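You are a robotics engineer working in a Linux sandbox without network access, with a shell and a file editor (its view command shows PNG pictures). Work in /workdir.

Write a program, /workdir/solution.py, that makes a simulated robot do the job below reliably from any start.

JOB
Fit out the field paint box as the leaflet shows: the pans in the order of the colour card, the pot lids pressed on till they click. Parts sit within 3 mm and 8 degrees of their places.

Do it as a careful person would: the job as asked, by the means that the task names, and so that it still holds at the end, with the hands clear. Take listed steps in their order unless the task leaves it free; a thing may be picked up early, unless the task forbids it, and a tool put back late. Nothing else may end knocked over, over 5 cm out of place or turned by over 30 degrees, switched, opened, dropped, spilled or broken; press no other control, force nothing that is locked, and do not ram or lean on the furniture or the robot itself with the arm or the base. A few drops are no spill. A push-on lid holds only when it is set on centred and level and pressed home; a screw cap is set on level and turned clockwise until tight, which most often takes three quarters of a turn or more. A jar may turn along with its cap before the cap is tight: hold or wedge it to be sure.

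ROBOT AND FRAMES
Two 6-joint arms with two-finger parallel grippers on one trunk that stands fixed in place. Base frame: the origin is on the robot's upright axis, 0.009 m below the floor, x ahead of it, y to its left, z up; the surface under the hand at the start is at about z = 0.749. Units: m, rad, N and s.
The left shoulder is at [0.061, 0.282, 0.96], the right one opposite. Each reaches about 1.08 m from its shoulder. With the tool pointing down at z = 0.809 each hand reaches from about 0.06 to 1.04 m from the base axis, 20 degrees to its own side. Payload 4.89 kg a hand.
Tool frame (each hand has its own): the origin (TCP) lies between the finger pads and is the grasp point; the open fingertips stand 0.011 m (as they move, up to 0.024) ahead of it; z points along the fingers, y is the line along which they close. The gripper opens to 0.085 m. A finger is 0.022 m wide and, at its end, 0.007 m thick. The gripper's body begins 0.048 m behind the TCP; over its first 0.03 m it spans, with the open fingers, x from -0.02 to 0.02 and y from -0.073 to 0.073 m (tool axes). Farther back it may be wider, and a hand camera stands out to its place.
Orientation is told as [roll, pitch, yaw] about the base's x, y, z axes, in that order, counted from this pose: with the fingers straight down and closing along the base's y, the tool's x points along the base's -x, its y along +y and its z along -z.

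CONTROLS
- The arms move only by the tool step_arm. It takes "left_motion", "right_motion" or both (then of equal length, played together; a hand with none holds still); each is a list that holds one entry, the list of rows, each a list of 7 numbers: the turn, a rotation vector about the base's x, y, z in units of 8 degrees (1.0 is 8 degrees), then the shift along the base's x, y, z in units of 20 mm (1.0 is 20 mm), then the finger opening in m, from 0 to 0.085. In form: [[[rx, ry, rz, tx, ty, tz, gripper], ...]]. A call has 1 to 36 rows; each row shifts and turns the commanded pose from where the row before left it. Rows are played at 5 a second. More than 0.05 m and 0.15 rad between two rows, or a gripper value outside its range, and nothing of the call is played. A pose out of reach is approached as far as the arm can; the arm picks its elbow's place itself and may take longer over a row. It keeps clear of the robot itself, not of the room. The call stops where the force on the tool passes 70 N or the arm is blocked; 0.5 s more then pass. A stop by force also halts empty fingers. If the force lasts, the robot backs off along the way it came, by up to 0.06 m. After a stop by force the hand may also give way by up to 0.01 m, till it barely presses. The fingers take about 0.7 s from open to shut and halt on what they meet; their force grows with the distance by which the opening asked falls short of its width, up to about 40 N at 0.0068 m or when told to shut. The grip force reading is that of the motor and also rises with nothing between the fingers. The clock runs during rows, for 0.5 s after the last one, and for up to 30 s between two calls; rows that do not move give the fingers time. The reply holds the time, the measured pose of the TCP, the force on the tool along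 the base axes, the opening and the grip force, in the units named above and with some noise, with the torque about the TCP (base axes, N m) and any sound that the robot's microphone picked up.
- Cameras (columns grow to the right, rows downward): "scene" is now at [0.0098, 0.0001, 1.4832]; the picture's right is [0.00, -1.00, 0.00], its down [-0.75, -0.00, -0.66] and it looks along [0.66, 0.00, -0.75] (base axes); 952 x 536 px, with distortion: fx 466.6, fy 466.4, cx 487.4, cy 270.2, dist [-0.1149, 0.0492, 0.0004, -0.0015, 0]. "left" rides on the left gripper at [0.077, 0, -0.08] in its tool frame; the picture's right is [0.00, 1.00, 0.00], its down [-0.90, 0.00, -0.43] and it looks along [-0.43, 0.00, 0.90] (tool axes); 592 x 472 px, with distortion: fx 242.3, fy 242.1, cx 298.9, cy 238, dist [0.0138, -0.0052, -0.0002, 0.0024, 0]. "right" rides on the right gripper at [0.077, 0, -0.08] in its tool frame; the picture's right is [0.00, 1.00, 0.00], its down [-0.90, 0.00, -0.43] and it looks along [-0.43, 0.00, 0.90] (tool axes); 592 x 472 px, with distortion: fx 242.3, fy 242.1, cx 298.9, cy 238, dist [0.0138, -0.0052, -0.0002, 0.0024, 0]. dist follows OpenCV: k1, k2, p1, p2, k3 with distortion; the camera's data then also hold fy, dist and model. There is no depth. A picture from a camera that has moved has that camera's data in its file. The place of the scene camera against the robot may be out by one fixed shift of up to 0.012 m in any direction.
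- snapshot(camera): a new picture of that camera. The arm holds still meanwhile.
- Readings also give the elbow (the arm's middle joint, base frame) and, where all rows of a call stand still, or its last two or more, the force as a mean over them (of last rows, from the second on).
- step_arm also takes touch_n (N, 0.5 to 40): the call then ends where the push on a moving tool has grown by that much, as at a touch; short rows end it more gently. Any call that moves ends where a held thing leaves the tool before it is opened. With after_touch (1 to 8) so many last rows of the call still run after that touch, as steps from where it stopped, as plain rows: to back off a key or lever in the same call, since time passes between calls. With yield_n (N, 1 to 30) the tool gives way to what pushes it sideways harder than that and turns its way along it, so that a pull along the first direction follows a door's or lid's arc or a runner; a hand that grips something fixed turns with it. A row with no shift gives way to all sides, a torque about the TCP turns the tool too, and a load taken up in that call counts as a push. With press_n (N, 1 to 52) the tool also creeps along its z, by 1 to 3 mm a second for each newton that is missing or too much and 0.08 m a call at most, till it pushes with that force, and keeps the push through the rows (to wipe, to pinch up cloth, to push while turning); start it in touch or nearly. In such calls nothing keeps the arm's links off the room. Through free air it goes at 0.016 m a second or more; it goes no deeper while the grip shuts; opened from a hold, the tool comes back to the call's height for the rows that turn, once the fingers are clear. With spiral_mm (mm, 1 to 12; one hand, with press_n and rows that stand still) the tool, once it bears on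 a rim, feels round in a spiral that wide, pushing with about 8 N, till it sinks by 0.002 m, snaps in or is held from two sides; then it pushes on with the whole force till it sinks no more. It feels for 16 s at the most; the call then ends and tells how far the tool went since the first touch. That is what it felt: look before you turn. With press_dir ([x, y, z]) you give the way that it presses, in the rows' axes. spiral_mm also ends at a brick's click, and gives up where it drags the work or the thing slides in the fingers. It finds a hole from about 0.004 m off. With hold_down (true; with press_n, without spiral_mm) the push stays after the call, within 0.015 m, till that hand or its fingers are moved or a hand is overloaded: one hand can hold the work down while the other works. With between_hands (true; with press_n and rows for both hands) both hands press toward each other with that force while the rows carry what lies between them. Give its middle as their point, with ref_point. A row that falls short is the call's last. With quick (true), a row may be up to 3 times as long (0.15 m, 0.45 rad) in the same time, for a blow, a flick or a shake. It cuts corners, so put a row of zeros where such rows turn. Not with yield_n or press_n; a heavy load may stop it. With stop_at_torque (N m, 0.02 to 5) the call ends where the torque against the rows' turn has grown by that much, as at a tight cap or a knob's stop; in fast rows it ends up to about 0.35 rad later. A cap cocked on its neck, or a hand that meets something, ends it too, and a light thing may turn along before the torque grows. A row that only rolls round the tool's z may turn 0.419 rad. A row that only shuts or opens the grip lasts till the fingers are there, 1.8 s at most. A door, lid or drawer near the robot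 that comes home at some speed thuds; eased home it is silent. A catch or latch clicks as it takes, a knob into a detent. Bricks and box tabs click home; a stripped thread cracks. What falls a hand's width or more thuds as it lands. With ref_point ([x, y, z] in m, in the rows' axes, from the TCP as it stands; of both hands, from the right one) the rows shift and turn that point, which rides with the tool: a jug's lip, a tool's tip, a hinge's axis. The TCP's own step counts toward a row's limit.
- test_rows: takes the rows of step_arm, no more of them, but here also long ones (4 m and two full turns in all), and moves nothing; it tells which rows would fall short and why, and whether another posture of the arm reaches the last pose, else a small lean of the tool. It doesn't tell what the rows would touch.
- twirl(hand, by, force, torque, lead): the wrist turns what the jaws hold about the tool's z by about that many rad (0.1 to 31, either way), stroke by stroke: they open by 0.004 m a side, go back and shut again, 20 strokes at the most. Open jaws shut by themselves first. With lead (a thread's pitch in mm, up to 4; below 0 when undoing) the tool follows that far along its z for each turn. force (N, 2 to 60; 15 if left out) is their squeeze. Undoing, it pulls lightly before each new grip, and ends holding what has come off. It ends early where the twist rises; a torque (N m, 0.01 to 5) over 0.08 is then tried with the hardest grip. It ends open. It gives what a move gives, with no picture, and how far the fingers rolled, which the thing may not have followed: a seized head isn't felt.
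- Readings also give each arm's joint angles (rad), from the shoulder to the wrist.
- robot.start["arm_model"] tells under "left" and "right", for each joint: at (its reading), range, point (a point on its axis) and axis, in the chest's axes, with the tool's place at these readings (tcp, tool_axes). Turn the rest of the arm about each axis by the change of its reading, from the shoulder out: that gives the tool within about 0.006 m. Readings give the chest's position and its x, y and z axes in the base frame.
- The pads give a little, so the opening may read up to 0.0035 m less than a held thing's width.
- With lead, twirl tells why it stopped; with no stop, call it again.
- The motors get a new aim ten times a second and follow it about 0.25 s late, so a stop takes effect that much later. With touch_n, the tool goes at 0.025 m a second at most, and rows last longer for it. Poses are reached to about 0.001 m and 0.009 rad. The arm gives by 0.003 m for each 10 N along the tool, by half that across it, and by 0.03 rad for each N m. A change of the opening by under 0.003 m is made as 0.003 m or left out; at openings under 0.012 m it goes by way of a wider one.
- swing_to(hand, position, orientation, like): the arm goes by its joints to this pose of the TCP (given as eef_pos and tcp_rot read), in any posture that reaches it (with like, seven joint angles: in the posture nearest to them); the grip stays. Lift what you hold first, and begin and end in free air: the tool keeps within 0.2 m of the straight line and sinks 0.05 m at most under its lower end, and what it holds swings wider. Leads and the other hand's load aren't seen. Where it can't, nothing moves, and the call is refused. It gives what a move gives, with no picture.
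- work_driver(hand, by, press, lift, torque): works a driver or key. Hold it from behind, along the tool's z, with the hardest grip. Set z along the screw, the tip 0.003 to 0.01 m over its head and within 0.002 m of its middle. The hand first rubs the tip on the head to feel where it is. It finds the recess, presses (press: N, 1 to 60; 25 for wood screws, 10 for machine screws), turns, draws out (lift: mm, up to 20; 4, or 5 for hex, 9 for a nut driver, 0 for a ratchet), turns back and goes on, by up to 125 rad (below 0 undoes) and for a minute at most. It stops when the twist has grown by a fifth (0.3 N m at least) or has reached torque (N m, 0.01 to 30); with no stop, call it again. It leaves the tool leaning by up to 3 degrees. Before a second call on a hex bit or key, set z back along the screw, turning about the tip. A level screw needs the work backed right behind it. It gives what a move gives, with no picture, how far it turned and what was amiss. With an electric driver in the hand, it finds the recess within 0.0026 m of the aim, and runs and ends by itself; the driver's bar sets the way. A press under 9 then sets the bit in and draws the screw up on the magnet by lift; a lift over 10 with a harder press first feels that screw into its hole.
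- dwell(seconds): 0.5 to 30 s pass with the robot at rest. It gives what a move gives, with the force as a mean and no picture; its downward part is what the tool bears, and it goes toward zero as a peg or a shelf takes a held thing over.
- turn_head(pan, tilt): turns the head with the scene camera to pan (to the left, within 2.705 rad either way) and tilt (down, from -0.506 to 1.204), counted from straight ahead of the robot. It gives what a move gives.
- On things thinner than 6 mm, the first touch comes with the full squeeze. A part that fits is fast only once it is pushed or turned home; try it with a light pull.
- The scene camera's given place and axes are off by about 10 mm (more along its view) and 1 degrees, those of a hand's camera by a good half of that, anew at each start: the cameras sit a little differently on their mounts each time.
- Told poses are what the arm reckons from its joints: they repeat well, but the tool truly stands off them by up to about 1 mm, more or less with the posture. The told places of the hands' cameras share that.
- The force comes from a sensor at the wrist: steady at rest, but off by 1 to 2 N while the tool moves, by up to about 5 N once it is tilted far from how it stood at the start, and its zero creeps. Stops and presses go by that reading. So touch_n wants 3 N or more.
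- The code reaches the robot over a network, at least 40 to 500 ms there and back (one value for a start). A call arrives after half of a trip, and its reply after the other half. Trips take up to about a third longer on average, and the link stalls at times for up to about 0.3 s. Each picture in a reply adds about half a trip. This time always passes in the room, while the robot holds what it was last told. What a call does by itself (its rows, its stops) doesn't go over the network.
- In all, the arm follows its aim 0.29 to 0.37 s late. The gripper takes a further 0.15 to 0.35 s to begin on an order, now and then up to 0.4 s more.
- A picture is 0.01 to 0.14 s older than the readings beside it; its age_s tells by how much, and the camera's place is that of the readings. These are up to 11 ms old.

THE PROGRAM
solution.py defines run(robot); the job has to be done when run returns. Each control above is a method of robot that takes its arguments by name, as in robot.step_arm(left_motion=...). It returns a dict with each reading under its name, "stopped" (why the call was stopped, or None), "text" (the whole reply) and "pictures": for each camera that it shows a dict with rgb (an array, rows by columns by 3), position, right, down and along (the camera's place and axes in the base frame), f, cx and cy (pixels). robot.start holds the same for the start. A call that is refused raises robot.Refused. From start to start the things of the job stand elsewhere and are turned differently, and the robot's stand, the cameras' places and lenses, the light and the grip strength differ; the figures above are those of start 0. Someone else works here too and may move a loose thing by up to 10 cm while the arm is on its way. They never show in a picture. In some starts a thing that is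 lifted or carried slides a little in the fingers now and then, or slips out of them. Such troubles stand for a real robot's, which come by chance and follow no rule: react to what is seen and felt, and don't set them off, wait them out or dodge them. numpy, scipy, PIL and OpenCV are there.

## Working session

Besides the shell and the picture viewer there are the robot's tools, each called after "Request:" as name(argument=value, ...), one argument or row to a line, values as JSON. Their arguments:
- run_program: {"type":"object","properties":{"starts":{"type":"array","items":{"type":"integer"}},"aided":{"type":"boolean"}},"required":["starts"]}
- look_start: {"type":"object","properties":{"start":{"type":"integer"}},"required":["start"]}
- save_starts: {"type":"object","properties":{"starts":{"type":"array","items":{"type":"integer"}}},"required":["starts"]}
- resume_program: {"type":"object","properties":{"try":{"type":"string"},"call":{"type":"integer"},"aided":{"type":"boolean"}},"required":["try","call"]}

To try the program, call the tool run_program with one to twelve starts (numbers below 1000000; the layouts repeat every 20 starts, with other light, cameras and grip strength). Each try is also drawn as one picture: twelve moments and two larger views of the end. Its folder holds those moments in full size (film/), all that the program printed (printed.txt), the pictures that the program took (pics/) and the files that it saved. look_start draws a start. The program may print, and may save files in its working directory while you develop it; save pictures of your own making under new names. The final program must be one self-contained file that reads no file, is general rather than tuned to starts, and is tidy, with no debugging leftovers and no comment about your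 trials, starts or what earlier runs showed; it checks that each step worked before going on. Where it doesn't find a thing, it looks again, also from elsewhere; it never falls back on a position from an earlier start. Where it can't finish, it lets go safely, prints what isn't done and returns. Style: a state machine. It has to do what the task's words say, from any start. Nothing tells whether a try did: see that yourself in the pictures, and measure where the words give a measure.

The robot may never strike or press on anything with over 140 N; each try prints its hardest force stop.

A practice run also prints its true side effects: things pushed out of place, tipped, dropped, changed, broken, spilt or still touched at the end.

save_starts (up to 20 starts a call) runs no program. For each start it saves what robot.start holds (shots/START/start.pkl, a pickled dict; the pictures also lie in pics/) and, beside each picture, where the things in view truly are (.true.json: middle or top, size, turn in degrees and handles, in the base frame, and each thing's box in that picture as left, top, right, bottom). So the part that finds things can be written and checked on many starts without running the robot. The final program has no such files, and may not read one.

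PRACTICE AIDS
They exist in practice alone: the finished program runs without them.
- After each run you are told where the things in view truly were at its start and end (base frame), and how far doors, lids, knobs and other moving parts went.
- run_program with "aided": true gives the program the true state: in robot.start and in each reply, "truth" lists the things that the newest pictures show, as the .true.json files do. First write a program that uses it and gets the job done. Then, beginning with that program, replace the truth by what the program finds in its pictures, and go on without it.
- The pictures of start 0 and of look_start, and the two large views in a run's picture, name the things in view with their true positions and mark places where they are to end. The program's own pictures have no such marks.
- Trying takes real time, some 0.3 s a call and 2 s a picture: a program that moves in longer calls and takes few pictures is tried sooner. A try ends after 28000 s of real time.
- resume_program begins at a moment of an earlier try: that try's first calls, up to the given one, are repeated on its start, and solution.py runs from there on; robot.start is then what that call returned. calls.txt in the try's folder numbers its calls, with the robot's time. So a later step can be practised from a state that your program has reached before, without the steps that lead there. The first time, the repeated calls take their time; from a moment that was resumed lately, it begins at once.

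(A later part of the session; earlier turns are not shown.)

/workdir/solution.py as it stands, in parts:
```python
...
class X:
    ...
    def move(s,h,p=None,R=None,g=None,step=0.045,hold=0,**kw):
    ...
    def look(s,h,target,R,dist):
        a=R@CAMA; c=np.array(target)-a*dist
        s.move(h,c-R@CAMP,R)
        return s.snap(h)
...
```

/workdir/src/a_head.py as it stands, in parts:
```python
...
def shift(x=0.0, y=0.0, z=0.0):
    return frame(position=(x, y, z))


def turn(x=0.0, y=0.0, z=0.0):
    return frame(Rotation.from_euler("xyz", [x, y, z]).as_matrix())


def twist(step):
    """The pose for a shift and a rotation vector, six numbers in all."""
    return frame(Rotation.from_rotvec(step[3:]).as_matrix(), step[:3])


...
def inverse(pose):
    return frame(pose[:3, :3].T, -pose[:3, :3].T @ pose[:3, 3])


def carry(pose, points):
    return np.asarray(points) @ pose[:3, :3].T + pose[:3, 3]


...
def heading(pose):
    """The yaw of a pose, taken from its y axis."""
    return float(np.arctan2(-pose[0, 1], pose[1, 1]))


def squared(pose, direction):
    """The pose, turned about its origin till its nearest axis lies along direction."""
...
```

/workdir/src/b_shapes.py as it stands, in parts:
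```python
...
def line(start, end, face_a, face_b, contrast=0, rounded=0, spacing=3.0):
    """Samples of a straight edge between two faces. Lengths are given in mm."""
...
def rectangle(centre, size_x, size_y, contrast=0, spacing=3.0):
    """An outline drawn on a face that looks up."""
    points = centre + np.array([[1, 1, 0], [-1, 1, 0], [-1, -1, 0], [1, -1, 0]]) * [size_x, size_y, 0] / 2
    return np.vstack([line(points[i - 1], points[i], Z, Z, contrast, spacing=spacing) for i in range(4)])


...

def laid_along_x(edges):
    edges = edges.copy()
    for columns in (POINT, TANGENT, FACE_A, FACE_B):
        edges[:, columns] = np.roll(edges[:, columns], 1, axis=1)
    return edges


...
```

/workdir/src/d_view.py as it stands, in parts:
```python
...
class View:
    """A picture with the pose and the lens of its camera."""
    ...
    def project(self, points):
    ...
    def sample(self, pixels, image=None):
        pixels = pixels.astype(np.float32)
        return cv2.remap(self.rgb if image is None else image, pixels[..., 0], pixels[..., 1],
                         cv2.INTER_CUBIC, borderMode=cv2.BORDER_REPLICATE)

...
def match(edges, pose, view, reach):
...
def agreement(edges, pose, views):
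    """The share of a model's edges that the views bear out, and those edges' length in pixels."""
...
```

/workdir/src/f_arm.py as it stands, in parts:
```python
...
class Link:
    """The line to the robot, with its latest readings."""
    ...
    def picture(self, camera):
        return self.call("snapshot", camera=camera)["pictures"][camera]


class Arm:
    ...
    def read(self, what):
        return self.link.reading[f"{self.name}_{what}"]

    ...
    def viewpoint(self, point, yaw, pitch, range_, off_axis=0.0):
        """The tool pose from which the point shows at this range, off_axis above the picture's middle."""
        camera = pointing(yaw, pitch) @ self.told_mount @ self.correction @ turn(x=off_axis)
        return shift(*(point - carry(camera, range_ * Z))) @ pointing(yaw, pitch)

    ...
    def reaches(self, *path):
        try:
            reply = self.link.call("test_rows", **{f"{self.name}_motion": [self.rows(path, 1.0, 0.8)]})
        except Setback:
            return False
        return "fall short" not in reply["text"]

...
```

```bash
cd /workdir; python3 - <<'EOF'
s=open('src/b_shapes.py').read()
s=s.replace("laid_along_x","laid_along_y").replace("np.roll(edges[:, columns], 1, axis=1)","np.roll(edges[:, columns], -1, axis=1)")
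open('src/b_shapes.py','w').write(s)
EOF
cat > src/c_parts.py <<'EOF'
# ---------------------------------------------------------------- the box and its parts
# The box's frame lies in the middle of the tray's floor, with x toward the open lid.

PATCHES = np.array([(167.3 + 27.32 * row, 1.0 + 37.22 * (2.5 - column), -1.6)
                    for row in (1, -1) for column in range(6)])
CARD_EDGES = np.vstack([rectangle(patch, 35.3, 32.7, contrast=1, spacing=8) for patch in PATCHES])
FLOOR_EDGES = np.vstack([line(-inward * half - along * reach, -inward * half + along * reach, inward, inward, spacing=8)
                         for axis, half, along, reach in ((X, 77.3, Y, 120), (Y, 128.3, X, 70))
                         for inward in (axis, -axis)])
BOX_EDGES = np.vstack([CARD_EDGES, FLOOR_EDGES])
BOX_LOW, BOX_HIGH = np.array([-84, -135, -6.3]) * MM, np.array([253, 135, 10]) * MM


EOF
cat > src/e_find.py <<'EOF'
# ---------------------------------------------------------------- finding the box

def grid(low, high, step):
    """Points (rows along x, columns along y) in the plane z = 0."""
    x, y = np.meshgrid(np.arange(low[0], high[0], step), np.arange(low[1], high[1], step), indexing="ij")
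    return np.stack([x, y, 0 * x], -1)


def inside(points, centre, half):
    return (abs(points[..., :2] - np.asarray(centre)[:2]) < half).all(-1)


def spot_box(view, near, span, heights, yaws):
    """Finds the open box by its white tray and its card, within span of the pose near; or gives None."""
    step = 4
    plan = grid((-108, -160), (280, 160), step)
    drawing = np.where(inside(plan, (84, 0), (168, 135)), 0.0, 0.3).astype(np.float32)
    drawing[inside(plan, (0, 0), (77, 128)) | inside(plan, (169, 0), (77, 128))] = 1
    for patch in PATCHES:
        drawing[inside(plan, patch, (18, 16))] = 0.25
    area = grid(plan[0, 0] - span / MM, plan[-1, -1] + span / MM, step) * MM
    whiteness = cv2.GaussianBlur(view.rgb.min(2), (0, 0), 1)
    best, pose = 0.55, None
    for height, yaw in itertools.product(heights, yaws):
        plane = near @ shift(z=height) @ turn(z=yaw)
        seen = view.sample(view.project(carry(plane, area)), whiteness)
        _, likeness, _, (column, row) = cv2.minMaxLoc(cv2.matchTemplate(seen, drawing, cv2.TM_CCOEFF_NORMED))
        if likeness > best:
            best, pose = likeness, plane @ shift(*area[row, column] - plan[0, 0] * MM)
    if pose is None:
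        return None
    pose = fit(BOX_EDGES, pose, [view], [0.02, 0.02, 0.02, 0.01, 0.01, 0.1], (4, 4, 2.5, 1.5))
    return pose if agreement(BOX_EDGES, pose, [view])[0] > 0.6 else None


def calibrate(views, boxes):
    """Finds how a hand camera truly sits from views of the box, each with the box's pose as it shows there.

    Returns the camera's correction, the box's pose, and the typical miss in pixels."""
    matches = [match(BOX_EDGES, box, view, 1.5) for view, box in zip(views, boxes)]
    guess = squared(boxes[0], Z)

    def unpack(values):
        return twist(values[:6] * 1e-3), guess @ shift(*values[6:9] * MM) @ turn(z=values[9] * 1e-3)

    def misses(values):
        correction, box = unpack(values)
        for view in views:
            view.pose = view.told @ correction
        return np.concatenate([m.misses(view, box) for view, m in zip(views, matches)] + [values[:6] / 10])

    values = least_squares(misses, np.zeros(10), loss="soft_l1", f_scale=0.4).x
    return *unpack(values), float(np.median(abs(misses(values))))


EOF
cat > dev/log.py <<'EOF'

import pickle as _pickle, time as _time
class _Log:
    def __init__(self, robot):
        self._r=robot; self.Refused=robot.Refused; self.start=robot.start
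        self._f=open('log.pkl','wb'); self._n=0; self._put('start',{},robot.start)
    def _put(self,name,kw,rep):
        if isinstance(rep,dict) and rep.get('pictures'):
            rep=dict(rep,pictures={c:dict(p,rgb=None) for c,p in rep['pictures'].items()})
        _pickle.dump((name,kw,rep),self._f); self._f.flush()
    def __getattr__(self,name):
        def call(**kw):
            self._n+=1
            try: rep=getattr(self._r,name)(**kw)
            except self.Refused as e:
                self._put(name,kw,str(e)); raise
            self._put(name,kw,rep); return rep
        return call
_run=run
def run(robot):
    t=_time.time(); c=_time.process_time()
    _run(_Log(robot)); print('real',round(_time.time()-t),'cpu',round(_time.process_time()-c))
EOF
cat > dev/x2.py <<'EOF'
def run(robot):
    link=Link(robot); arms=[Arm(link,'left'),Arm(link,'right')]
    for a in arms:
        a.opening=NARROW; a.move(shift(0.5,a.side*0.33,1.08)@DOWN)
    box=spot_box(View(link.picture('scene')),shift(0.55,0,0.755),0.3,[0],np.arange(-30,31,2)*DEG)
    box=squared(box,Z)
    for a in arms:
        views=[];boxes=[]
        for yaw,pitch,rng,x in [(0,0,.27,.07),(50,-12,.18,.1),(90,20,.19,.07),(-90,20,.19,.07),(-50,-12,.18,.1)]:
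            p=a.viewpoint(carry(box,[x,0,0]),heading(box)+yaw*DEG,pitch*DEG,rng,8*DEG)
            if not a.reaches(p): print('no reach',yaw); continue
            a.move(p); v=a.look()
            b=spot_box(v,box,0.06 if not views else 0.03,np.arange(-.04,.041,.01) if not views else [-.005,0,.005],np.arange(-4,5,2)*DEG)
            if b is None: print('no box',yaw); continue
            if not views: box=squared(b,Z)
            views.append(v); boxes.append(b)
        a.correction,box,miss=calibrate(views,boxes)
        print(a.name,round(miss,2),box[:3,3].round(4))
        _pickle.dump((a.correction,box),open(a.name+'.pkl','wb'))
        for x,y in [(-90,170),(50,170),(190,170),(190,350),(50,350),(-90,350)]:
            for pitch in (10,0,25,35):
                p=a.viewpoint(carry(box,[x*MM,a.side*y*MM,0]),heading(box),pitch*DEG,0.22,15*DEG)
                if a.reaches(p): a.move(p); a.look(); break
            if pitch!=10: print(x,y,pitch)
        a.move(shift(0.5,box[1,3]+a.side*0.36,1.08)@DOWN)
EOF
cat src/[a-f]_*.py dev/x2.py dev/log.py > solution.py
cat > dev/t1.py <<'EOF'
import pickle,time
exec(open('/workdir/solution.py').read())
for s in range(20):
    d=pickle.load(open(f'/workdir/shots/{s}/start.pkl','rb')); v=View(d['pictures']['scene']); t=time.time()
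    b=spot_box(v,shift(0.55,0,0.755),0.3,[0],np.arange(-30,31,2)*DEG)
    print(s,None if b is None else (b[:3,3].round(3),round(heading(b)/DEG,1),round(agreement(BOX_EDGES,b,[v])[0],2)),round(time.time()-t,1),d['pictures']['scene']['f'],[(d['pictures'][h]['f'],(inverse(shift(*d[h+'_eef_pos'])@DOWN)@View(d['pictures'][h]).told)[:3,3].round(3).tolist()) for h in ('left',)],d['pictures']['right']['f'],d['pictures']['right']['rgb'].shape[:2],d['pictures']['right']['along'][0])
EOF
python3 dev/t1.py; df -h /workdir | tail -1; free -g | head -2
```

```text
0 (array([0.614, 0.025, 0.746]), -0.0, 0.99) 0.2 466.6 [(242.3, [0.077, 0.001, -0.08])] 242.3 (472, 592) 0.431
1 (array([ 0.559, -0.057,  0.754]), -5.2, 1.0) 0.2 412.6 [(242.3, [0.077, 0.001, -0.08])] 242.3 (472, 592) 0.4286
2 (array([ 0.607, -0.093,  0.753]), -5.6, 0.99) 0.1 459.8 [(242.3, [0.077, 0.0, -0.08])] 242.3 (472, 592) 0.4287
3 (array([0.447, 0.027, 0.772]), 7.6, 1.0) 0.1 388.6 [(242.3, [0.077, 0.001, -0.08])] 242.3 (472, 592) 0.4318
4 (array([ 0.582, -0.037,  0.762]), -5.8, 1.0) 0.2 367.9 [(242.3, [0.076, 0.001, -0.08])] 242.3 (472, 592) 0.4303
5 (array([0.435, 0.101, 0.768]), 6.3, 1.0) 0.2 485.3 [(242.3, [0.076, 0.001, -0.08])] 242.3 (472, 592) 0.4299
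6 (array([ 0.478, -0.04 ,  0.771]), -7.6, 1.0) 0.1 407.8 [(242.3, [0.077, 0.001, -0.08])] 242.3 (472, 592) 0.4311
7 (array([0.605, 0.039, 0.763]), 6.8, 1.0) 0.2 420.3 [(242.3, [0.076, 0.001, -0.081])] 242.3 (472, 592) 0.4298
8 (array([ 0.551, -0.004,  0.78 ]), -2.2, 1.0) 0.2 410.6 [(242.3, [0.076, 0.001, -0.08])] 242.3 (472, 592) 0.4329
9 (array([ 0.642, -0.059,  0.756]), -3.6, 0.99) 0.1 432.2 [(242.3, [0.077, 0.001, -0.08])] 242.3 (472, 592) 0.4312
10 (array([ 0.622, -0.015,  0.765]), -0.6, 1.0) 0.2 396.5 [(242.3, [0.076, 0.001, -0.08])] 242.3 (472, 592) 0.4307
11 (array([0.54 , 0.062, 0.762]), 3.3, 1.0) 0.2 409.7 [(242.3, [0.077, 0.001, -0.081])] 242.3 (472, 592) 0.4327
12 (array([ 0.612, -0.078,  0.766]), -4.1, 0.99) 0.1 398.2 [(242.3, [0.076, 0.001, -0.08])] 242.3 (472, 592) 0.4314
13 (array([ 0.622, -0.095,  0.756]), -2.5, 0.99) 0.2 372.7 [(242.3, [0.077, 0.001, -0.08])] 242.3 (472, 592) 0.4297
14 (array([ 0.545, -0.004,  0.76 ]), 1.9, 1.0) 0.2 369.1 [(242.3, [0.077, 0.001, -0.08])] 242.3 (472, 592) 0.4297
15 (array([0.623, 0.033, 0.769]), 6.1, 1.0) 0.2 437.1 [(242.3, [0.077, 0.001, -0.08])] 242.3 (472, 592) 0.4308
16 (array([ 0.608, -0.024,  0.744]), -7.2, 1.0) 0.1 461.5 [(242.3, [0.076, 0.0, -0.08])] 242.3 (472, 592) 0.4295
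17 (array([0.474, 0.009, 0.732]), -3.1, 1.0) 0.2 470.7 [(242.3, [0.077, 0.001, -0.08])] 242.3 (472, 592) 0.4296
18 (array([0.471, 0.085, 0.759]), 6.1, 1.0) 0.2 408.9 [(242.3, [0.076, 0.001, -0.08])] 242.3 (472, 592) 0.4292
19 (array([ 0.467, -0.133,  0.771]), -4.8, 1.0) 0.1 351.1 [(242.3, [0.077, 0.001, -0.08])] 242.3 (472, 592) 0.43
/dev/vda        252G  1.7G   80G   3% /
               total        used        free      shared  buff/cache   available
Mem:               3           0           3           0           0           3
```

Request:
run_program(
  starts=[3,4,5,7,8,9,11,12,13,17,18,19],
)

```text
start 3: the program ran to its end; ended at 74 s after 71 calls; force stops 0; side effects: none; picture: runs/009_start3/film.png
truly, at the start (base frame, m): pan rail middle [0.537, 0.436, 0.756], turned -171.0 degrees; pan rail middle [0.63, -0.225, 0.756], turned -86.0 degrees; yellow watercolour pan middle [0.327, -0.273, 0.75], turned 29.0 degrees; orange watercolour pan middle [0.387, 0.308, 0.759], turned 152.0 degrees; red watercolour pan middle [0.301, -0.047, 0.75], turned -69.0 degrees; pink watercolour pan middle [0.283, 0.142, 0.75], turned 146.0 degrees; purple watercolour pan middle [0.31, 0.364, 0.759], turned -79.0 degrees; blue watercolour pan middle [0.313, -0.133, 0.75], turned 15.0 degrees; teal watercolour pan middle [0.454, 0.232, 0.759], turned -83.0 degrees; green watercolour pan middle [0.479, -0.261, 0.759], turned -97.0 degrees; beige watercolour pan middle [0.367, 0.393, 0.759], turned 135.0 degrees; brown watercolour pan middle [0.553, -0.392, 0.756], turned -174.0 degrees; grey watercolour pan middle [0.411, -0.273, 0.759], turned -69.0 degrees; black watercolour pan middle [0.264, 0.336, 0.75], turned 69.0 degrees; water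 pot middle [0.575, 0.317, 0.766], turned -133.0 degrees; water pot middle [0.72, -0.247, 0.766], turned 137.0 degrees
truly, at the end (base frame, m): pan rail middle [0.537, 0.436, 0.756], turned -171.0 degrees; pan rail middle [0.63, -0.225, 0.756], turned -86.0 degrees; yellow watercolour pan middle [0.327, -0.273, 0.75], turned 29.0 degrees; orange watercolour pan middle [0.387, 0.308, 0.759], turned 152.0 degrees; red watercolour pan middle [0.301, -0.047, 0.75], turned -69.0 degrees; pink watercolour pan middle [0.283, 0.142, 0.75], turned 146.0 degrees; purple watercolour pan middle [0.31, 0.364, 0.759], turned -79.0 degrees; blue watercolour pan middle [0.313, -0.133, 0.75], turned 15.0 degrees; teal watercolour pan middle [0.454, 0.232, 0.759], turned -83.0 degrees; green watercolour pan middle [0.479, -0.261, 0.759], turned -97.0 degrees; beige watercolour pan middle [0.367, 0.393, 0.759], turned 135.0 degrees; brown watercolour pan middle [0.553, -0.392, 0.756], turned -174.0 degrees; grey watercolour pan middle [0.411, -0.273, 0.759], turned -69.0 degrees; black watercolour pan middle [0.264, 0.336, 0.75], turned 69.0 degrees; water pot middle [0.575, 0.317, 0.766], turned -133.0 degrees; water pot middle [0.72, -0.247, 0.766], turned 137.0 degrees
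left 0.26 [0.4466 0.0146 0.758 ]
right 0.15 [0.446  0.0151 0.7579]
real 44 cpu 1

start 4: the program ran to its end; ended at 87 s after 71 calls; force stops 0; side effects: none; picture: runs/009_start4/film.png
truly, at the start (base frame, m): pan rail middle [0.823, 0.23, 0.755], turned 152.0 degrees; pan rail middle [0.708, -0.305, 0.755], turned -98.0 degrees; yellow watercolour pan middle [0.395, -0.395, 0.749], turned -90.0 degrees; orange watercolour pan middle [0.669, 0.364, 0.758], turned 127.0 degrees; red watercolour pan middle [0.482, -0.195, 0.758], turned -135.0 degrees; pink watercolour pan middle [0.443, 0.109, 0.749], turned -102.0 degrees; purple watercolour pan middle [0.527, 0.315, 0.758], turned -91.0 degrees; blue watercolour pan middle [0.452, -0.127, 0.753], turned -73.0 degrees; teal watercolour pan middle [0.502, 0.172, 0.758], turned -137.0 degrees; green watercolour pan middle [0.652, -0.33, 0.758], turned -50.0 degrees; beige watercolour pan middle [0.575, 0.302, 0.758], turned -21.0 degrees; brown watercolour pan middle [0.433, -0.02, 0.749], turned -146.0 degrees; grey watercolour pan middle [0.545, -0.296, 0.758], turned -115.0 degrees; black watercolour pan middle [0.556, 0.227, 0.758], turned 13.0 degrees; water pot middle [0.786, 0.144, 0.765], turned 175.0 degrees; water pot middle [0.641, -0.234, 0.765], turned -88.0 degrees
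truly, at the end (base frame, m): pan rail middle [0.823, 0.23, 0.755], turned 152.0 degrees; pan rail middle [0.708, -0.305, 0.755], turned -98.0 degrees; yellow watercolour pan middle [0.395, -0.395, 0.749], turned -90.0 degrees; orange watercolour pan middle [0.669, 0.364, 0.758], turned 127.0 degrees; red watercolour pan middle [0.482, -0.195, 0.758], turned -135.0 degrees; pink watercolour pan middle [0.443, 0.109, 0.749], turned -102.0 degrees; purple watercolour pan middle [0.527, 0.315, 0.758], turned -91.0 degrees; blue watercolour pan middle [0.452, -0.127, 0.753], turned -73.0 degrees; teal watercolour pan middle [0.502, 0.172, 0.758], turned -137.0 degrees; green watercolour pan middle [0.652, -0.33, 0.758], turned -50.0 degrees; beige watercolour pan middle [0.575, 0.302, 0.758], turned -21.0 degrees; brown watercolour pan middle [0.433, -0.02, 0.749], turned -146.0 degrees; grey watercolour pan middle [0.545, -0.296, 0.758], turned -115.0 degrees; black watercolour pan middle [0.556, 0.227, 0.758], turned 13.0 degrees; water pot middle [0.786, 0.144, 0.765], turned 175.0 degrees; water pot middle [0.641, -0.234, 0.765], turned -88.0 degrees
left 0.14 [ 0.5771 -0.0326  0.7567]
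right 0.23 [ 0.5765 -0.0325  0.7565]
real 50 cpu 1

start 5: the program ran to its end; ended at 66 s after 71 calls; force stops 0; side effects: none; picture: runs/009_start5/film.png
truly, at the start (base frame, m): pan rail middle [0.591, 0.397, 0.763], turned 42.0 degrees; pan rail middle [0.673, -0.213, 0.763], turned 37.0 degrees; yellow watercolour pan middle [0.31, 0.034, 0.757], turned -2.0 degrees; orange watercolour pan middle [0.467, 0.344, 0.766], turned 26.0 degrees; red watercolour pan middle [0.403, -0.312, 0.766], turned 179.0 degrees; pink watercolour pan middle [0.265, 0.241, 0.757], turned 56.0 degrees; purple watercolour pan middle [0.295, -0.029, 0.757], turned 4.0 degrees; blue watercolour pan middle [0.506, -0.122, 0.766], turned 49.0 degrees; teal watercolour pan middle [0.283, 0.112, 0.757], turned 76.0 degrees; green watercolour pan middle [0.569, -0.248, 0.766], turned 177.0 degrees; beige watercolour pan middle [0.249, 0.445, 0.757], turned 14.0 degrees; brown watercolour pan middle [0.446, -0.148, 0.766], turned -180.0 degrees; grey watercolour pan middle [0.356, -0.2, 0.763], turned -74.0 degrees; black watercolour pan middle [0.293, 0.34, 0.762], turned -53.0 degrees; water pot middle [0.493, 0.3, 0.773], turned -91.0 degrees; water pot middle [0.678, -0.084, 0.773], turned 34.0 degrees
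truly, at the end (base frame, m): pan rail middle [0.591, 0.397, 0.763], turned 42.0 degrees; pan rail middle [0.673, -0.213, 0.763], turned 37.0 degrees; yellow watercolour pan middle [0.31, 0.034, 0.757], turned -2.0 degrees; orange watercolour pan middle [0.467, 0.344, 0.766], turned 26.0 degrees; red watercolour pan middle [0.403, -0.312, 0.766], turned 179.0 degrees; pink watercolour pan middle [0.265, 0.241, 0.757], turned 56.0 degrees; purple watercolour pan middle [0.295, -0.029, 0.757], turned 4.0 degrees; blue watercolour pan middle [0.506, -0.122, 0.766], turned 49.0 degrees; teal watercolour pan middle [0.283, 0.112, 0.757], turned 76.0 degrees; green watercolour pan middle [0.569, -0.248, 0.766], turned 177.0 degrees; beige watercolour pan middle [0.249, 0.445, 0.757], turned 14.0 degrees; brown watercolour pan middle [0.446, -0.148, 0.766], turned -180.0 degrees; grey watercolour pan middle [0.356, -0.2, 0.763], turned -74.0 degrees; black watercolour pan middle [0.293, 0.34, 0.762], turned -53.0 degrees; water pot middle [0.493, 0.3, 0.773], turned -91.0 degrees; water pot middle [0.678, -0.084, 0.773], turned 34.0 degrees
left 0.28 [0.4322 0.0975 0.7651]
right 0.28 [0.4325 0.0971 0.7647]
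real 44 cpu 1

start 7: the program ran to its end; ended at 88 s after 71 calls; force stops 0; side effects: none; picture: runs/009_start7/film.png
truly, at the start (base frame, m): pan rail middle [0.698, 0.419, 0.743], turned 7.0 degrees; pan rail middle [0.826, -0.223, 0.743], turned -178.0 degrees; yellow watercolour pan middle [0.481, -0.189, 0.737], turned 134.0 degrees; orange watercolour pan middle [0.486, 0.269, 0.746], turned 86.0 degrees; red watercolour pan middle [0.688, -0.349, 0.746], turned 23.0 degrees; pink watercolour pan middle [0.461, 0.15, 0.74], turned 38.0 degrees; purple watercolour pan middle [0.511, 0.407, 0.746], turned 154.0 degrees; blue watercolour pan middle [0.558, -0.168, 0.746], turned 93.0 degrees; teal watercolour pan middle [0.469, 0.067, 0.737], turned 99.0 degrees; green watercolour pan middle [0.597, -0.239, 0.746], turned -38.0 degrees; beige watercolour pan middle [0.578, 0.405, 0.746], turned -54.0 degrees; brown watercolour pan middle [0.443, 0.111, 0.737], turned 111.0 degrees; grey watercolour pan middle [0.626, -0.33, 0.746], turned -149.0 degrees; black watercolour pan middle [0.454, 0.321, 0.742], turned 73.0 degrees; water pot middle [0.731, 0.292, 0.753], turned 155.0 degrees; water pot middle [0.855, -0.155, 0.753], turned 170.0 degrees
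truly, at the end (base frame, m): pan rail middle [0.698, 0.419, 0.743], turned 7.0 degrees; pan rail middle [0.826, -0.223, 0.743], turned -178.0 degrees; yellow watercolour pan middle [0.481, -0.189, 0.737], turned 134.0 degrees; orange watercolour pan middle [0.486, 0.269, 0.746], turned 86.0 degrees; red watercolour pan middle [0.688, -0.349, 0.746], turned 23.0 degrees; pink watercolour pan middle [0.461, 0.15, 0.74], turned 38.0 degrees; purple watercolour pan middle [0.511, 0.407, 0.746], turned 154.0 degrees; blue watercolour pan middle [0.558, -0.168, 0.746], turned 93.0 degrees; teal watercolour pan middle [0.469, 0.067, 0.737], turned 99.0 degrees; green watercolour pan middle [0.597, -0.239, 0.746], turned -38.0 degrees; beige watercolour pan middle [0.578, 0.405, 0.746], turned -54.0 degrees; brown watercolour pan middle [0.443, 0.111, 0.737], turned 111.0 degrees; grey watercolour pan middle [0.626, -0.33, 0.746], turned -149.0 degrees; black watercolour pan middle [0.454, 0.321, 0.742], turned 73.0 degrees; water pot middle [0.731, 0.292, 0.753], turned 155.0 degrees; water pot middle [0.855, -0.155, 0.753], turned 170.0 degrees
left 0.3 [0.6008 0.0328 0.7449]
right 0.18 [0.5993 0.0327 0.7453]
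real 50 cpu 1

start 8: the program ran to its end; ended at 69 s after 71 calls; force stops 0; side effects: none; picture: runs/009_start8/film.png
truly, at the start (base frame, m): pan rail middle [0.749, 0.268, 0.755], turned 75.0 degrees; pan rail middle [0.683, -0.368, 0.755], turned 134.0 degrees; yellow watercolour pan middle [0.376, -0.205, 0.749], turned 107.0 degrees; orange watercolour pan middle [0.459, 0.332, 0.758], turned 33.0 degrees; red watercolour pan middle [0.433, -0.375, 0.758], turned -164.0 degrees; pink watercolour pan middle [0.548, 0.36, 0.758], turned -153.0 degrees; purple watercolour pan middle [0.466, 0.259, 0.758], turned -110.0 degrees; blue watercolour pan middle [0.556, -0.229, 0.758], turned 46.0 degrees; teal watercolour pan middle [0.4, 0.163, 0.749], turned -37.0 degrees; green watercolour pan middle [0.531, -0.292, 0.758], turned -95.0 degrees; beige watercolour pan middle [0.392, 0.073, 0.749], turned -172.0 degrees; brown watercolour pan middle [0.397, -0.112, 0.749], turned 120.0 degrees; grey watercolour pan middle [0.439, -0.31, 0.758], turned 4.0 degrees; black watercolour pan middle [0.385, -0.008, 0.749], turned 93.0 degrees; water pot middle [0.621, 0.2, 0.765], turned -99.0 degrees; water pot middle [0.674, -0.227, 0.765], turned -157.0 degrees
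truly, at the end (base frame, m): pan rail middle [0.749, 0.268, 0.755], turned 75.0 degrees; pan rail middle [0.683, -0.368, 0.755], turned 134.0 degrees; yellow watercolour pan middle [0.376, -0.205, 0.749], turned 107.0 degrees; orange watercolour pan middle [0.459, 0.332, 0.758], turned 33.0 degrees; red watercolour pan middle [0.433, -0.375, 0.758], turned -164.0 degrees; pink watercolour pan middle [0.548, 0.36, 0.758], turned -153.0 degrees; purple watercolour pan middle [0.466, 0.259, 0.758], turned -110.0 degrees; blue watercolour pan middle [0.556, -0.229, 0.758], turned 46.0 degrees; teal watercolour pan middle [0.4, 0.163, 0.749], turned -37.0 degrees; green watercolour pan middle [0.531, -0.292, 0.758], turned -95.0 degrees; beige watercolour pan middle [0.392, 0.073, 0.749], turned -172.0 degrees; brown watercolour pan middle [0.397, -0.112, 0.749], turned 120.0 degrees; grey watercolour pan middle [0.439, -0.31, 0.758], turned 4.0 degrees; black watercolour pan middle [0.385, -0.008, 0.749], turned 93.0 degrees; water pot middle [0.621, 0.2, 0.765], turned -99.0 degrees; water pot middle [0.674, -0.227, 0.765], turned -157.0 degrees
left 0.17 [0.5318 0.0093 0.7575]
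right 0.17 [0.532  0.0103 0.7575]
real 43 cpu 1

start 9: the program ran to its end; ended at 80 s after 72 calls; force stops 0; side effects: none; picture: runs/009_start9/film.png
truly, at the start (base frame, m): pan rail middle [0.841, 0.213, 0.746], turned 134.0 degrees; pan rail middle [0.754, -0.319, 0.746], turned -97.0 degrees; yellow watercolour pan middle [0.666, -0.226, 0.749], turned 121.0 degrees; orange watercolour pan middle [0.552, 0.329, 0.749], turned -75.0 degrees; red watercolour pan middle [0.659, -0.447, 0.749], turned 131.0 degrees; pink watercolour pan middle [0.488, 0.159, 0.74], turned -41.0 degrees; purple watercolour pan middle [0.49, 0.252, 0.74], turned 148.0 degrees; blue watercolour pan middle [0.491, -0.247, 0.745], turned 80.0 degrees; teal watercolour pan middle [0.608, 0.332, 0.749], turned 25.0 degrees; green watercolour pan middle [0.668, -0.374, 0.749], turned -44.0 degrees; beige watercolour pan middle [0.644, 0.203, 0.749], turned -93.0 degrees; brown watercolour pan middle [0.474, -0.108, 0.74], turned -151.0 degrees; grey watercolour pan middle [0.542, -0.345, 0.749], turned -86.0 degrees; black watercolour pan middle [0.514, 0.216, 0.743], turned 168.0 degrees; water pot middle [0.749, 0.116, 0.756], turned -66.0 degrees; water pot middle [0.821, -0.253, 0.756], turned 58.0 degrees
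truly, at the end (base frame, m): pan rail middle [0.841, 0.213, 0.746], turned 134.0 degrees; pan rail middle [0.754, -0.319, 0.746], turned -97.0 degrees; yellow watercolour pan middle [0.666, -0.226, 0.749], turned 121.0 degrees; orange watercolour pan middle [0.552, 0.329, 0.749], turned -75.0 degrees; red watercolour pan middle [0.659, -0.447, 0.749], turned 131.0 degrees; pink watercolour pan middle [0.488, 0.159, 0.74], turned -41.0 degrees; purple watercolour pan middle [0.49, 0.252, 0.74], turned 148.0 degrees; blue watercolour pan middle [0.491, -0.247, 0.745], turned 80.0 degrees; teal watercolour pan middle [0.608, 0.332, 0.749], turned 25.0 degrees; green watercolour pan middle [0.668, -0.374, 0.749], turned -44.0 degrees; beige watercolour pan middle [0.644, 0.203, 0.749], turned -93.0 degrees; brown watercolour pan middle [0.474, -0.108, 0.74], turned -151.0 degrees; grey watercolour pan middle [0.542, -0.345, 0.749], turned -86.0 degrees; black watercolour pan middle [0.514, 0.216, 0.743], turned 168.0 degrees; water pot middle [0.749, 0.116, 0.756], turned -66.0 degrees; water pot middle [0.821, -0.253, 0.756], turned 58.0 degrees
left 0.14 [ 0.6176 -0.0487  0.7481]
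190 170 0
right 0.11 [ 0.6175 -0.0488  0.7481]
real 50 cpu 1

start 11: the program ran to its end; ended at 72 s after 71 calls; force stops 0; side effects: none; picture: runs/009_start11/film.png
truly, at the start (base frame, m): pan rail middle [0.679, 0.334, 0.762], turned -84.0 degrees; pan rail middle [0.769, -0.204, 0.762], turned 121.0 degrees; yellow watercolour pan middle [0.604, -0.338, 0.765], turned 15.0 degrees; orange watercolour pan middle [0.395, 0.431, 0.758], turned 6.0 degrees; red watercolour pan middle [0.416, -0.158, 0.756], turned 117.0 degrees; pink watercolour pan middle [0.397, 0.18, 0.756], turned -98.0 degrees; purple watercolour pan middle [0.469, 0.487, 0.758], turned -77.0 degrees; blue watercolour pan middle [0.415, -0.21, 0.756], turned -77.0 degrees; teal watercolour pan middle [0.478, 0.378, 0.765], turned 80.0 degrees; green watercolour pan middle [0.576, -0.235, 0.765], turned -89.0 degrees; beige watercolour pan middle [0.429, 0.37, 0.765], turned 167.0 degrees; brown watercolour pan middle [0.407, -0.099, 0.756], turned 110.0 degrees; grey watercolour pan middle [0.51, -0.24, 0.765], turned -78.0 degrees; black watercolour pan middle [0.569, 0.425, 0.765], turned 117.0 degrees; water pot middle [0.617, 0.274, 0.772], turned -20.0 degrees; water pot middle [0.667, -0.169, 0.772], turned 132.0 degrees
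truly, at the end (base frame, m): pan rail middle [0.679, 0.334, 0.762], turned -84.0 degrees; pan rail middle [0.769, -0.204, 0.762], turned 121.0 degrees; yellow watercolour pan middle [0.604, -0.338, 0.765], turned 15.0 degrees; orange watercolour pan middle [0.395, 0.431, 0.758], turned 6.0 degrees; red watercolour pan middle [0.416, -0.158, 0.756], turned 117.0 degrees; pink watercolour pan middle [0.397, 0.18, 0.756], turned -98.0 degrees; purple watercolour pan middle [0.469, 0.487, 0.758], turned -77.0 degrees; blue watercolour pan middle [0.415, -0.21, 0.756], turned -77.0 degrees; teal watercolour pan middle [0.478, 0.378, 0.765], turned 80.0 degrees; green watercolour pan middle [0.576, -0.235, 0.765], turned -89.0 degrees; beige watercolour pan middle [0.429, 0.37, 0.765], turned 167.0 degrees; brown watercolour pan middle [0.407, -0.099, 0.756], turned 110.0 degrees; grey watercolour pan middle [0.51, -0.24, 0.765], turned -78.0 degrees; black watercolour pan middle [0.569, 0.425, 0.765], turned 117.0 degrees; water pot middle [0.617, 0.274, 0.772], turned -20.0 degrees; water pot middle [0.667, -0.169, 0.772], turned 132.0 degrees
left 0.15 [0.5434 0.0642 0.7644]
right 0.14 [0.544  0.0641 0.7643]
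real 44 cpu 1

start 12: the program ran to its end; ended at 96 s after 72 calls; force stops 0; side effects: none; picture: runs/009_start12/film.png
truly, at the start (base frame, m): pan rail middle [0.781, 0.172, 0.756], turned -92.0 degrees; pan rail middle [0.741, -0.346, 0.756], turned -97.0 degrees; yellow watercolour pan middle [0.446, -0.226, 0.75], turned -86.0 degrees; orange watercolour pan middle [0.674, 0.134, 0.759], turned -166.0 degrees; red watercolour pan middle [0.433, -0.459, 0.75], turned 111.0 degrees; pink watercolour pan middle [0.599, 0.306, 0.759], turned 81.0 degrees; purple watercolour pan middle [0.647, 0.359, 0.752], turned -120.0 degrees; blue watercolour pan middle [0.547, -0.486, 0.757], turned -154.0 degrees; teal watercolour pan middle [0.62, 0.146, 0.759], turned -151.0 degrees; green watercolour pan middle [0.481, -0.331, 0.757], turned 51.0 degrees; beige watercolour pan middle [0.52, 0.291, 0.754], turned -86.0 degrees; brown watercolour pan middle [0.433, -0.368, 0.75], turned 84.0 degrees; grey watercolour pan middle [0.619, -0.33, 0.759], turned 147.0 degrees; black watercolour pan middle [0.571, 0.171, 0.759], turned -116.0 degrees; water pot middle [0.867, 0.164, 0.766], turned 171.0 degrees; water pot middle [0.845, -0.26, 0.766], turned -105.0 degrees
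truly, at the end (base frame, m): pan rail middle [0.781, 0.172, 0.756], turned -92.0 degrees; pan rail middle [0.741, -0.346, 0.756], turned -97.0 degrees; yellow watercolour pan middle [0.446, -0.226, 0.75], turned -86.0 degrees; orange watercolour pan middle [0.674, 0.134, 0.759], turned -166.0 degrees; red watercolour pan middle [0.433, -0.459, 0.75], turned 111.0 degrees; pink watercolour pan middle [0.599, 0.306, 0.759], turned 81.0 degrees; purple watercolour pan middle [0.647, 0.359, 0.752], turned -120.0 degrees; blue watercolour pan middle [0.547, -0.486, 0.757], turned -154.0 degrees; teal watercolour pan middle [0.62, 0.146, 0.759], turned -151.0 degrees; green watercolour pan middle [0.481, -0.331, 0.757], turned 51.0 degrees; beige watercolour pan middle [0.52, 0.291, 0.754], turned -86.0 degrees; brown watercolour pan middle [0.433, -0.368, 0.75], turned 84.0 degrees; grey watercolour pan middle [0.619, -0.33, 0.759], turned 147.0 degrees; black watercolour pan middle [0.571, 0.171, 0.759], turned -116.0 degrees; water pot middle [0.867, 0.164, 0.766], turned 171.0 degrees; water pot middle [0.845, -0.26, 0.766], turned -105.0 degrees
left 0.27 [ 0.6068 -0.0754  0.758 ]
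190 170 0
right 0.12 [ 0.6068 -0.0749  0.7577]
real 52 cpu 1

start 13: the program ran to its end; ended at 88 s after 70 calls; force stops 0; side effects: none; picture: runs/009_start13/film.png
truly, at the start (base frame, m): pan rail middle [0.87, 0.189, 0.747], turned 166.0 degrees; pan rail middle [0.794, -0.454, 0.747], turned 138.0 degrees; yellow watercolour pan middle [0.471, -0.271, 0.741], turned 138.0 degrees; orange watercolour pan middle [0.553, 0.271, 0.75], turned 22.0 degrees; red watercolour pan middle [0.493, -0.195, 0.741], turned 71.0 degrees; pink watercolour pan middle [0.5, 0.122, 0.741], turned 157.0 degrees; purple watercolour pan middle [0.606, 0.249, 0.75], turned 98.0 degrees; blue watercolour pan middle [0.475, -0.419, 0.741], turned -155.0 degrees; teal watercolour pan middle [0.466, -0.11, 0.741], turned 177.0 degrees; green watercolour pan middle [0.638, -0.376, 0.75], turned 87.0 degrees; beige watercolour pan middle [0.681, 0.32, 0.743], turned 95.0 degrees; brown watercolour pan middle [0.524, -0.297, 0.75], turned -127.0 degrees; grey watercolour pan middle [0.589, -0.427, 0.75], turned 24.0 degrees; black watercolour pan middle [0.49, 0.059, 0.741], turned 137.0 degrees; water pot middle [0.727, 0.16, 0.757], turned -137.0 degrees; water pot middle [0.727, -0.293, 0.757], turned -159.0 degrees
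truly, at the end (base frame, m): pan rail middle [0.87, 0.189, 0.747], turned 166.0 degrees; pan rail middle [0.794, -0.454, 0.747], turned 138.0 degrees; yellow watercolour pan middle [0.471, -0.271, 0.741], turned 138.0 degrees; orange watercolour pan middle [0.553, 0.271, 0.75], turned 22.0 degrees; red watercolour pan middle [0.493, -0.195, 0.741], turned 71.0 degrees; pink watercolour pan middle [0.5, 0.122, 0.741], turned 157.0 degrees; purple watercolour pan middle [0.606, 0.249, 0.75], turned 98.0 degrees; blue watercolour pan middle [0.475, -0.419, 0.741], turned -155.0 degrees; teal watercolour pan middle [0.466, -0.11, 0.741], turned 177.0 degrees; green watercolour pan middle [0.638, -0.376, 0.75], turned 87.0 degrees; beige watercolour pan middle [0.681, 0.32, 0.743], turned 95.0 degrees; brown watercolour pan middle [0.524, -0.297, 0.75], turned -127.0 degrees; grey watercolour pan middle [0.589, -0.427, 0.75], turned 24.0 degrees; black watercolour pan middle [0.49, 0.059, 0.741], turned 137.0 degrees; water pot middle [0.727, 0.16, 0.757], turned -137.0 degrees; water pot middle [0.727, -0.293, 0.757], turned -159.0 degrees
no reach -90
left 0.18 [ 0.6238 -0.1114  0.748 ]
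190 170 0
right 0.23 [ 0.623  -0.1117  0.7491]
real 51 cpu 1

start 17: the program ran to its end; ended at 70 s after 71 calls; force stops 0; side effects: none; picture: runs/009_start17/film.png
truly, at the start (base frame, m): pan rail middle [0.733, 0.31, 0.743], turned -88.0 degrees; pan rail middle [0.572, -0.384, 0.743], turned 90.0 degrees; yellow watercolour pan middle [0.354, -0.31, 0.742], turned -82.0 degrees; orange watercolour pan middle [0.429, 0.201, 0.746], turned 115.0 degrees; red watercolour pan middle [0.337, -0.104, 0.737], turned -77.0 degrees; pink watercolour pan middle [0.495, 0.188, 0.746], turned -156.0 degrees; purple watercolour pan middle [0.369, 0.143, 0.737], turned -75.0 degrees; blue watercolour pan middle [0.432, -0.182, 0.746], turned -83.0 degrees; teal watercolour pan middle [0.362, 0.259, 0.737], turned 172.0 degrees; green watercolour pan middle [0.492, -0.314, 0.746], turned -2.0 degrees; beige watercolour pan middle [0.395, 0.327, 0.74], turned 179.0 degrees; brown watercolour pan middle [0.33, -0.261, 0.737], turned -95.0 degrees; grey watercolour pan middle [0.454, -0.296, 0.746], turned -172.0 degrees; black watercolour pan middle [0.487, 0.394, 0.746], turned 102.0 degrees; water pot middle [0.641, 0.227, 0.753], turned -61.0 degrees; water pot middle [0.706, -0.297, 0.753], turned 123.0 degrees
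truly, at the end (base frame, m): pan rail middle [0.733, 0.31, 0.743], turned -88.0 degrees; pan rail middle [0.572, -0.384, 0.743], turned 90.0 degrees; yellow watercolour pan middle [0.354, -0.31, 0.742], turned -82.0 degrees; orange watercolour pan middle [0.429, 0.201, 0.746], turned 115.0 degrees; red watercolour pan middle [0.337, -0.104, 0.737], turned -77.0 degrees; pink watercolour pan middle [0.495, 0.188, 0.746], turned -156.0 degrees; purple watercolour pan middle [0.369, 0.143, 0.737], turned -75.0 degrees; blue watercolour pan middle [0.432, -0.182, 0.746], turned -83.0 degrees; teal watercolour pan middle [0.362, 0.259, 0.737], turned 172.0 degrees; green watercolour pan middle [0.492, -0.314, 0.746], turned -2.0 degrees; beige watercolour pan middle [0.395, 0.327, 0.74], turned 179.0 degrees; brown watercolour pan middle [0.33, -0.261, 0.737], turned -95.0 degrees; grey watercolour pan middle [0.454, -0.296, 0.746], turned -172.0 degrees; black watercolour pan middle [0.487, 0.394, 0.746], turned 102.0 degrees; water pot middle [0.641, 0.227, 0.753], turned -61.0 degrees; water pot middle [0.706, -0.297, 0.753], turned 123.0 degrees
left 0.15 [ 0.489  -0.0012  0.7456]
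right 0.29 [ 0.4888 -0.0013  0.7459]
real 45 cpu 1

start 18: the program ran to its end; ended at 92 s after 71 calls; force stops 0; side effects: none; picture: runs/009_start18/film.png
truly, at the start (base frame, m): pan rail middle [0.609, 0.286, 0.758], turned 5.0 degrees; pan rail middle [0.651, -0.152, 0.758], turned -87.0 degrees; yellow watercolour pan middle [0.441, -0.361, 0.752], turned -83.0 degrees; orange watercolour pan middle [0.377, 0.416, 0.761], turned -38.0 degrees; red watercolour pan middle [0.346, -0.047, 0.752], turned -9.0 degrees; pink watercolour pan middle [0.432, 0.254, 0.761], turned -136.0 degrees; purple watercolour pan middle [0.287, 0.445, 0.752], turned 121.0 degrees; blue watercolour pan middle [0.329, 0.05, 0.752], turned 5.0 degrees; teal watercolour pan middle [0.298, 0.267, 0.752], turned -32.0 degrees; green watercolour pan middle [0.535, -0.208, 0.761], turned -20.0 degrees; beige watercolour pan middle [0.319, 0.16, 0.752], turned 179.0 degrees; brown watercolour pan middle [0.373, -0.098, 0.755], turned -22.0 degrees; grey watercolour pan middle [0.416, -0.275, 0.761], turned -38.0 degrees; black watercolour pan middle [0.326, 0.348, 0.757], turned -61.0 degrees; water pot middle [0.691, 0.386, 0.768], turned -53.0 degrees; water pot middle [0.702, -0.058, 0.768], turned -166.0 degrees
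truly, at the end (base frame, m): pan rail middle [0.609, 0.286, 0.758], turned 5.0 degrees; pan rail middle [0.651, -0.152, 0.758], turned -87.0 degrees; yellow watercolour pan middle [0.441, -0.361, 0.752], turned -83.0 degrees; orange watercolour pan middle [0.377, 0.416, 0.761], turned -38.0 degrees; red watercolour pan middle [0.346, -0.047, 0.752], turned -9.0 degrees; pink watercolour pan middle [0.432, 0.254, 0.761], turned -136.0 degrees; purple watercolour pan middle [0.287, 0.445, 0.752], turned 121.0 degrees; blue watercolour pan middle [0.329, 0.05, 0.752], turned 5.0 degrees; teal watercolour pan middle [0.298, 0.267, 0.752], turned -32.0 degrees; green watercolour pan middle [0.535, -0.208, 0.761], turned -20.0 degrees; beige watercolour pan middle [0.319, 0.16, 0.752], turned 179.0 degrees; brown watercolour pan middle [0.373, -0.098, 0.755], turned -22.0 degrees; grey watercolour pan middle [0.416, -0.275, 0.761], turned -38.0 degrees; black watercolour pan middle [0.326, 0.348, 0.757], turned -61.0 degrees; water pot middle [0.691, 0.386, 0.768], turned -53.0 degrees; water pot middle [0.702, -0.058, 0.768], turned -166.0 degrees
left 0.18 [0.4685 0.0897 0.7598]
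right 0.3 [0.4681 0.0897 0.7598]
real 52 cpu 1

start 19: the program ran to its end; ended at 65 s after 69 calls; force stops 0; side effects: none; picture: runs/009_start19/film.png
truly, at the start (base frame, m): pan rail middle [0.595, 0.113, 0.75], turned -66.0 degrees; pan rail middle [0.651, -0.395, 0.75], turned -77.0 degrees; yellow watercolour pan middle [0.393, -0.359, 0.753], turned -106.0 degrees; orange watercolour pan middle [0.382, 0.059, 0.753], turned 34.0 degrees; red watercolour pan middle [0.329, -0.318, 0.744], turned -76.0 degrees; pink watercolour pan middle [0.353, 0.175, 0.744], turned -110.0 degrees; purple watercolour pan middle [0.487, 0.044, 0.753], turned -168.0 degrees; blue watercolour pan middle [0.32, -0.206, 0.744], turned -160.0 degrees; teal watercolour pan middle [0.378, 0.259, 0.748], turned 130.0 degrees; green watercolour pan middle [0.338, -0.369, 0.749], turned 85.0 degrees; beige watercolour pan middle [0.46, 0.284, 0.753], turned -42.0 degrees; brown watercolour pan middle [0.301, -0.269, 0.744], turned 155.0 degrees; grey watercolour pan middle [0.521, -0.475, 0.753], turned 172.0 degrees; black watercolour pan middle [0.308, -0.091, 0.744], turned -146.0 degrees; water pot middle [0.729, 0.149, 0.76], turned 73.0 degrees; water pot middle [0.539, -0.293, 0.76], turned -2.0 degrees
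truly, at the end (base frame, m): pan rail middle [0.595, 0.113, 0.75], turned -66.0 degrees; pan rail middle [0.651, -0.395, 0.75], turned -77.0 degrees; yellow watercolour pan middle [0.393, -0.359, 0.753], turned -106.0 degrees; orange watercolour pan middle [0.382, 0.059, 0.753], turned 34.0 degrees; red watercolour pan middle [0.329, -0.318, 0.744], turned -76.0 degrees; pink watercolour pan middle [0.353, 0.175, 0.744], turned -110.0 degrees; purple watercolour pan middle [0.487, 0.044, 0.753], turned -168.0 degrees; blue watercolour pan middle [0.32, -0.206, 0.744], turned -160.0 degrees; teal watercolour pan middle [0.378, 0.259, 0.748], turned 130.0 degrees; green watercolour pan middle [0.338, -0.369, 0.749], turned 85.0 degrees; beige watercolour pan middle [0.46, 0.284, 0.753], turned -42.0 degrees; brown watercolour pan middle [0.301, -0.269, 0.744], turned 155.0 degrees; grey watercolour pan middle [0.521, -0.475, 0.753], turned 172.0 degrees; black watercolour pan middle [0.308, -0.091, 0.744], turned -146.0 degrees; water pot middle [0.729, 0.149, 0.76], turned 73.0 degrees; water pot middle [0.539, -0.293, 0.76], turned -2.0 degrees
no reach -90
left 0.14 [ 0.4663 -0.119   0.7518]
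right 0.13 [ 0.4655 -0.1187  0.7519]
real 42 cpu 1
```

```bash
cd /workdir; ls runs; ls runs/009_start3/pics | grep png | tr '\n' ' '; head -12 runs/009_start3/calls.txt
```

```text
002_start1
003_start0
004_start0
005_start0
006_start0
007_start1
008_start0
009_start11
009_start12
009_start13
009_start17
009_start18
009_start19
009_start3
009_start4
009_start5
009_start7
009_start8
009_start9
000_left.png 000_right.png 000_scene.png 003_scene.png 006_left.png 010_left.png 013_left.png 017_left.png 020_left.png 024_left.png 027_left.png 030_left.png 034_left.png 037_left.png 040_left.png 045_right.png 049_right.png 052_right.png 056_right.png 059_right.png 063_right.png 066_right.png 069_right.png 073_right.png 076_right.png 079_right.png 1 1.5 s step_arm
2 3.9 s step_arm
3 4.0 s snapshot
4 4.4 s test_rows
5 7.5 s step_arm
6 7.7 s snapshot
7 8.0 s test_rows
8 10.3 s step_arm
9 10.5 s snapshot
10 10.7 s test_rows
11 14.1 s step_arm
12 14.2 s snapshot
```

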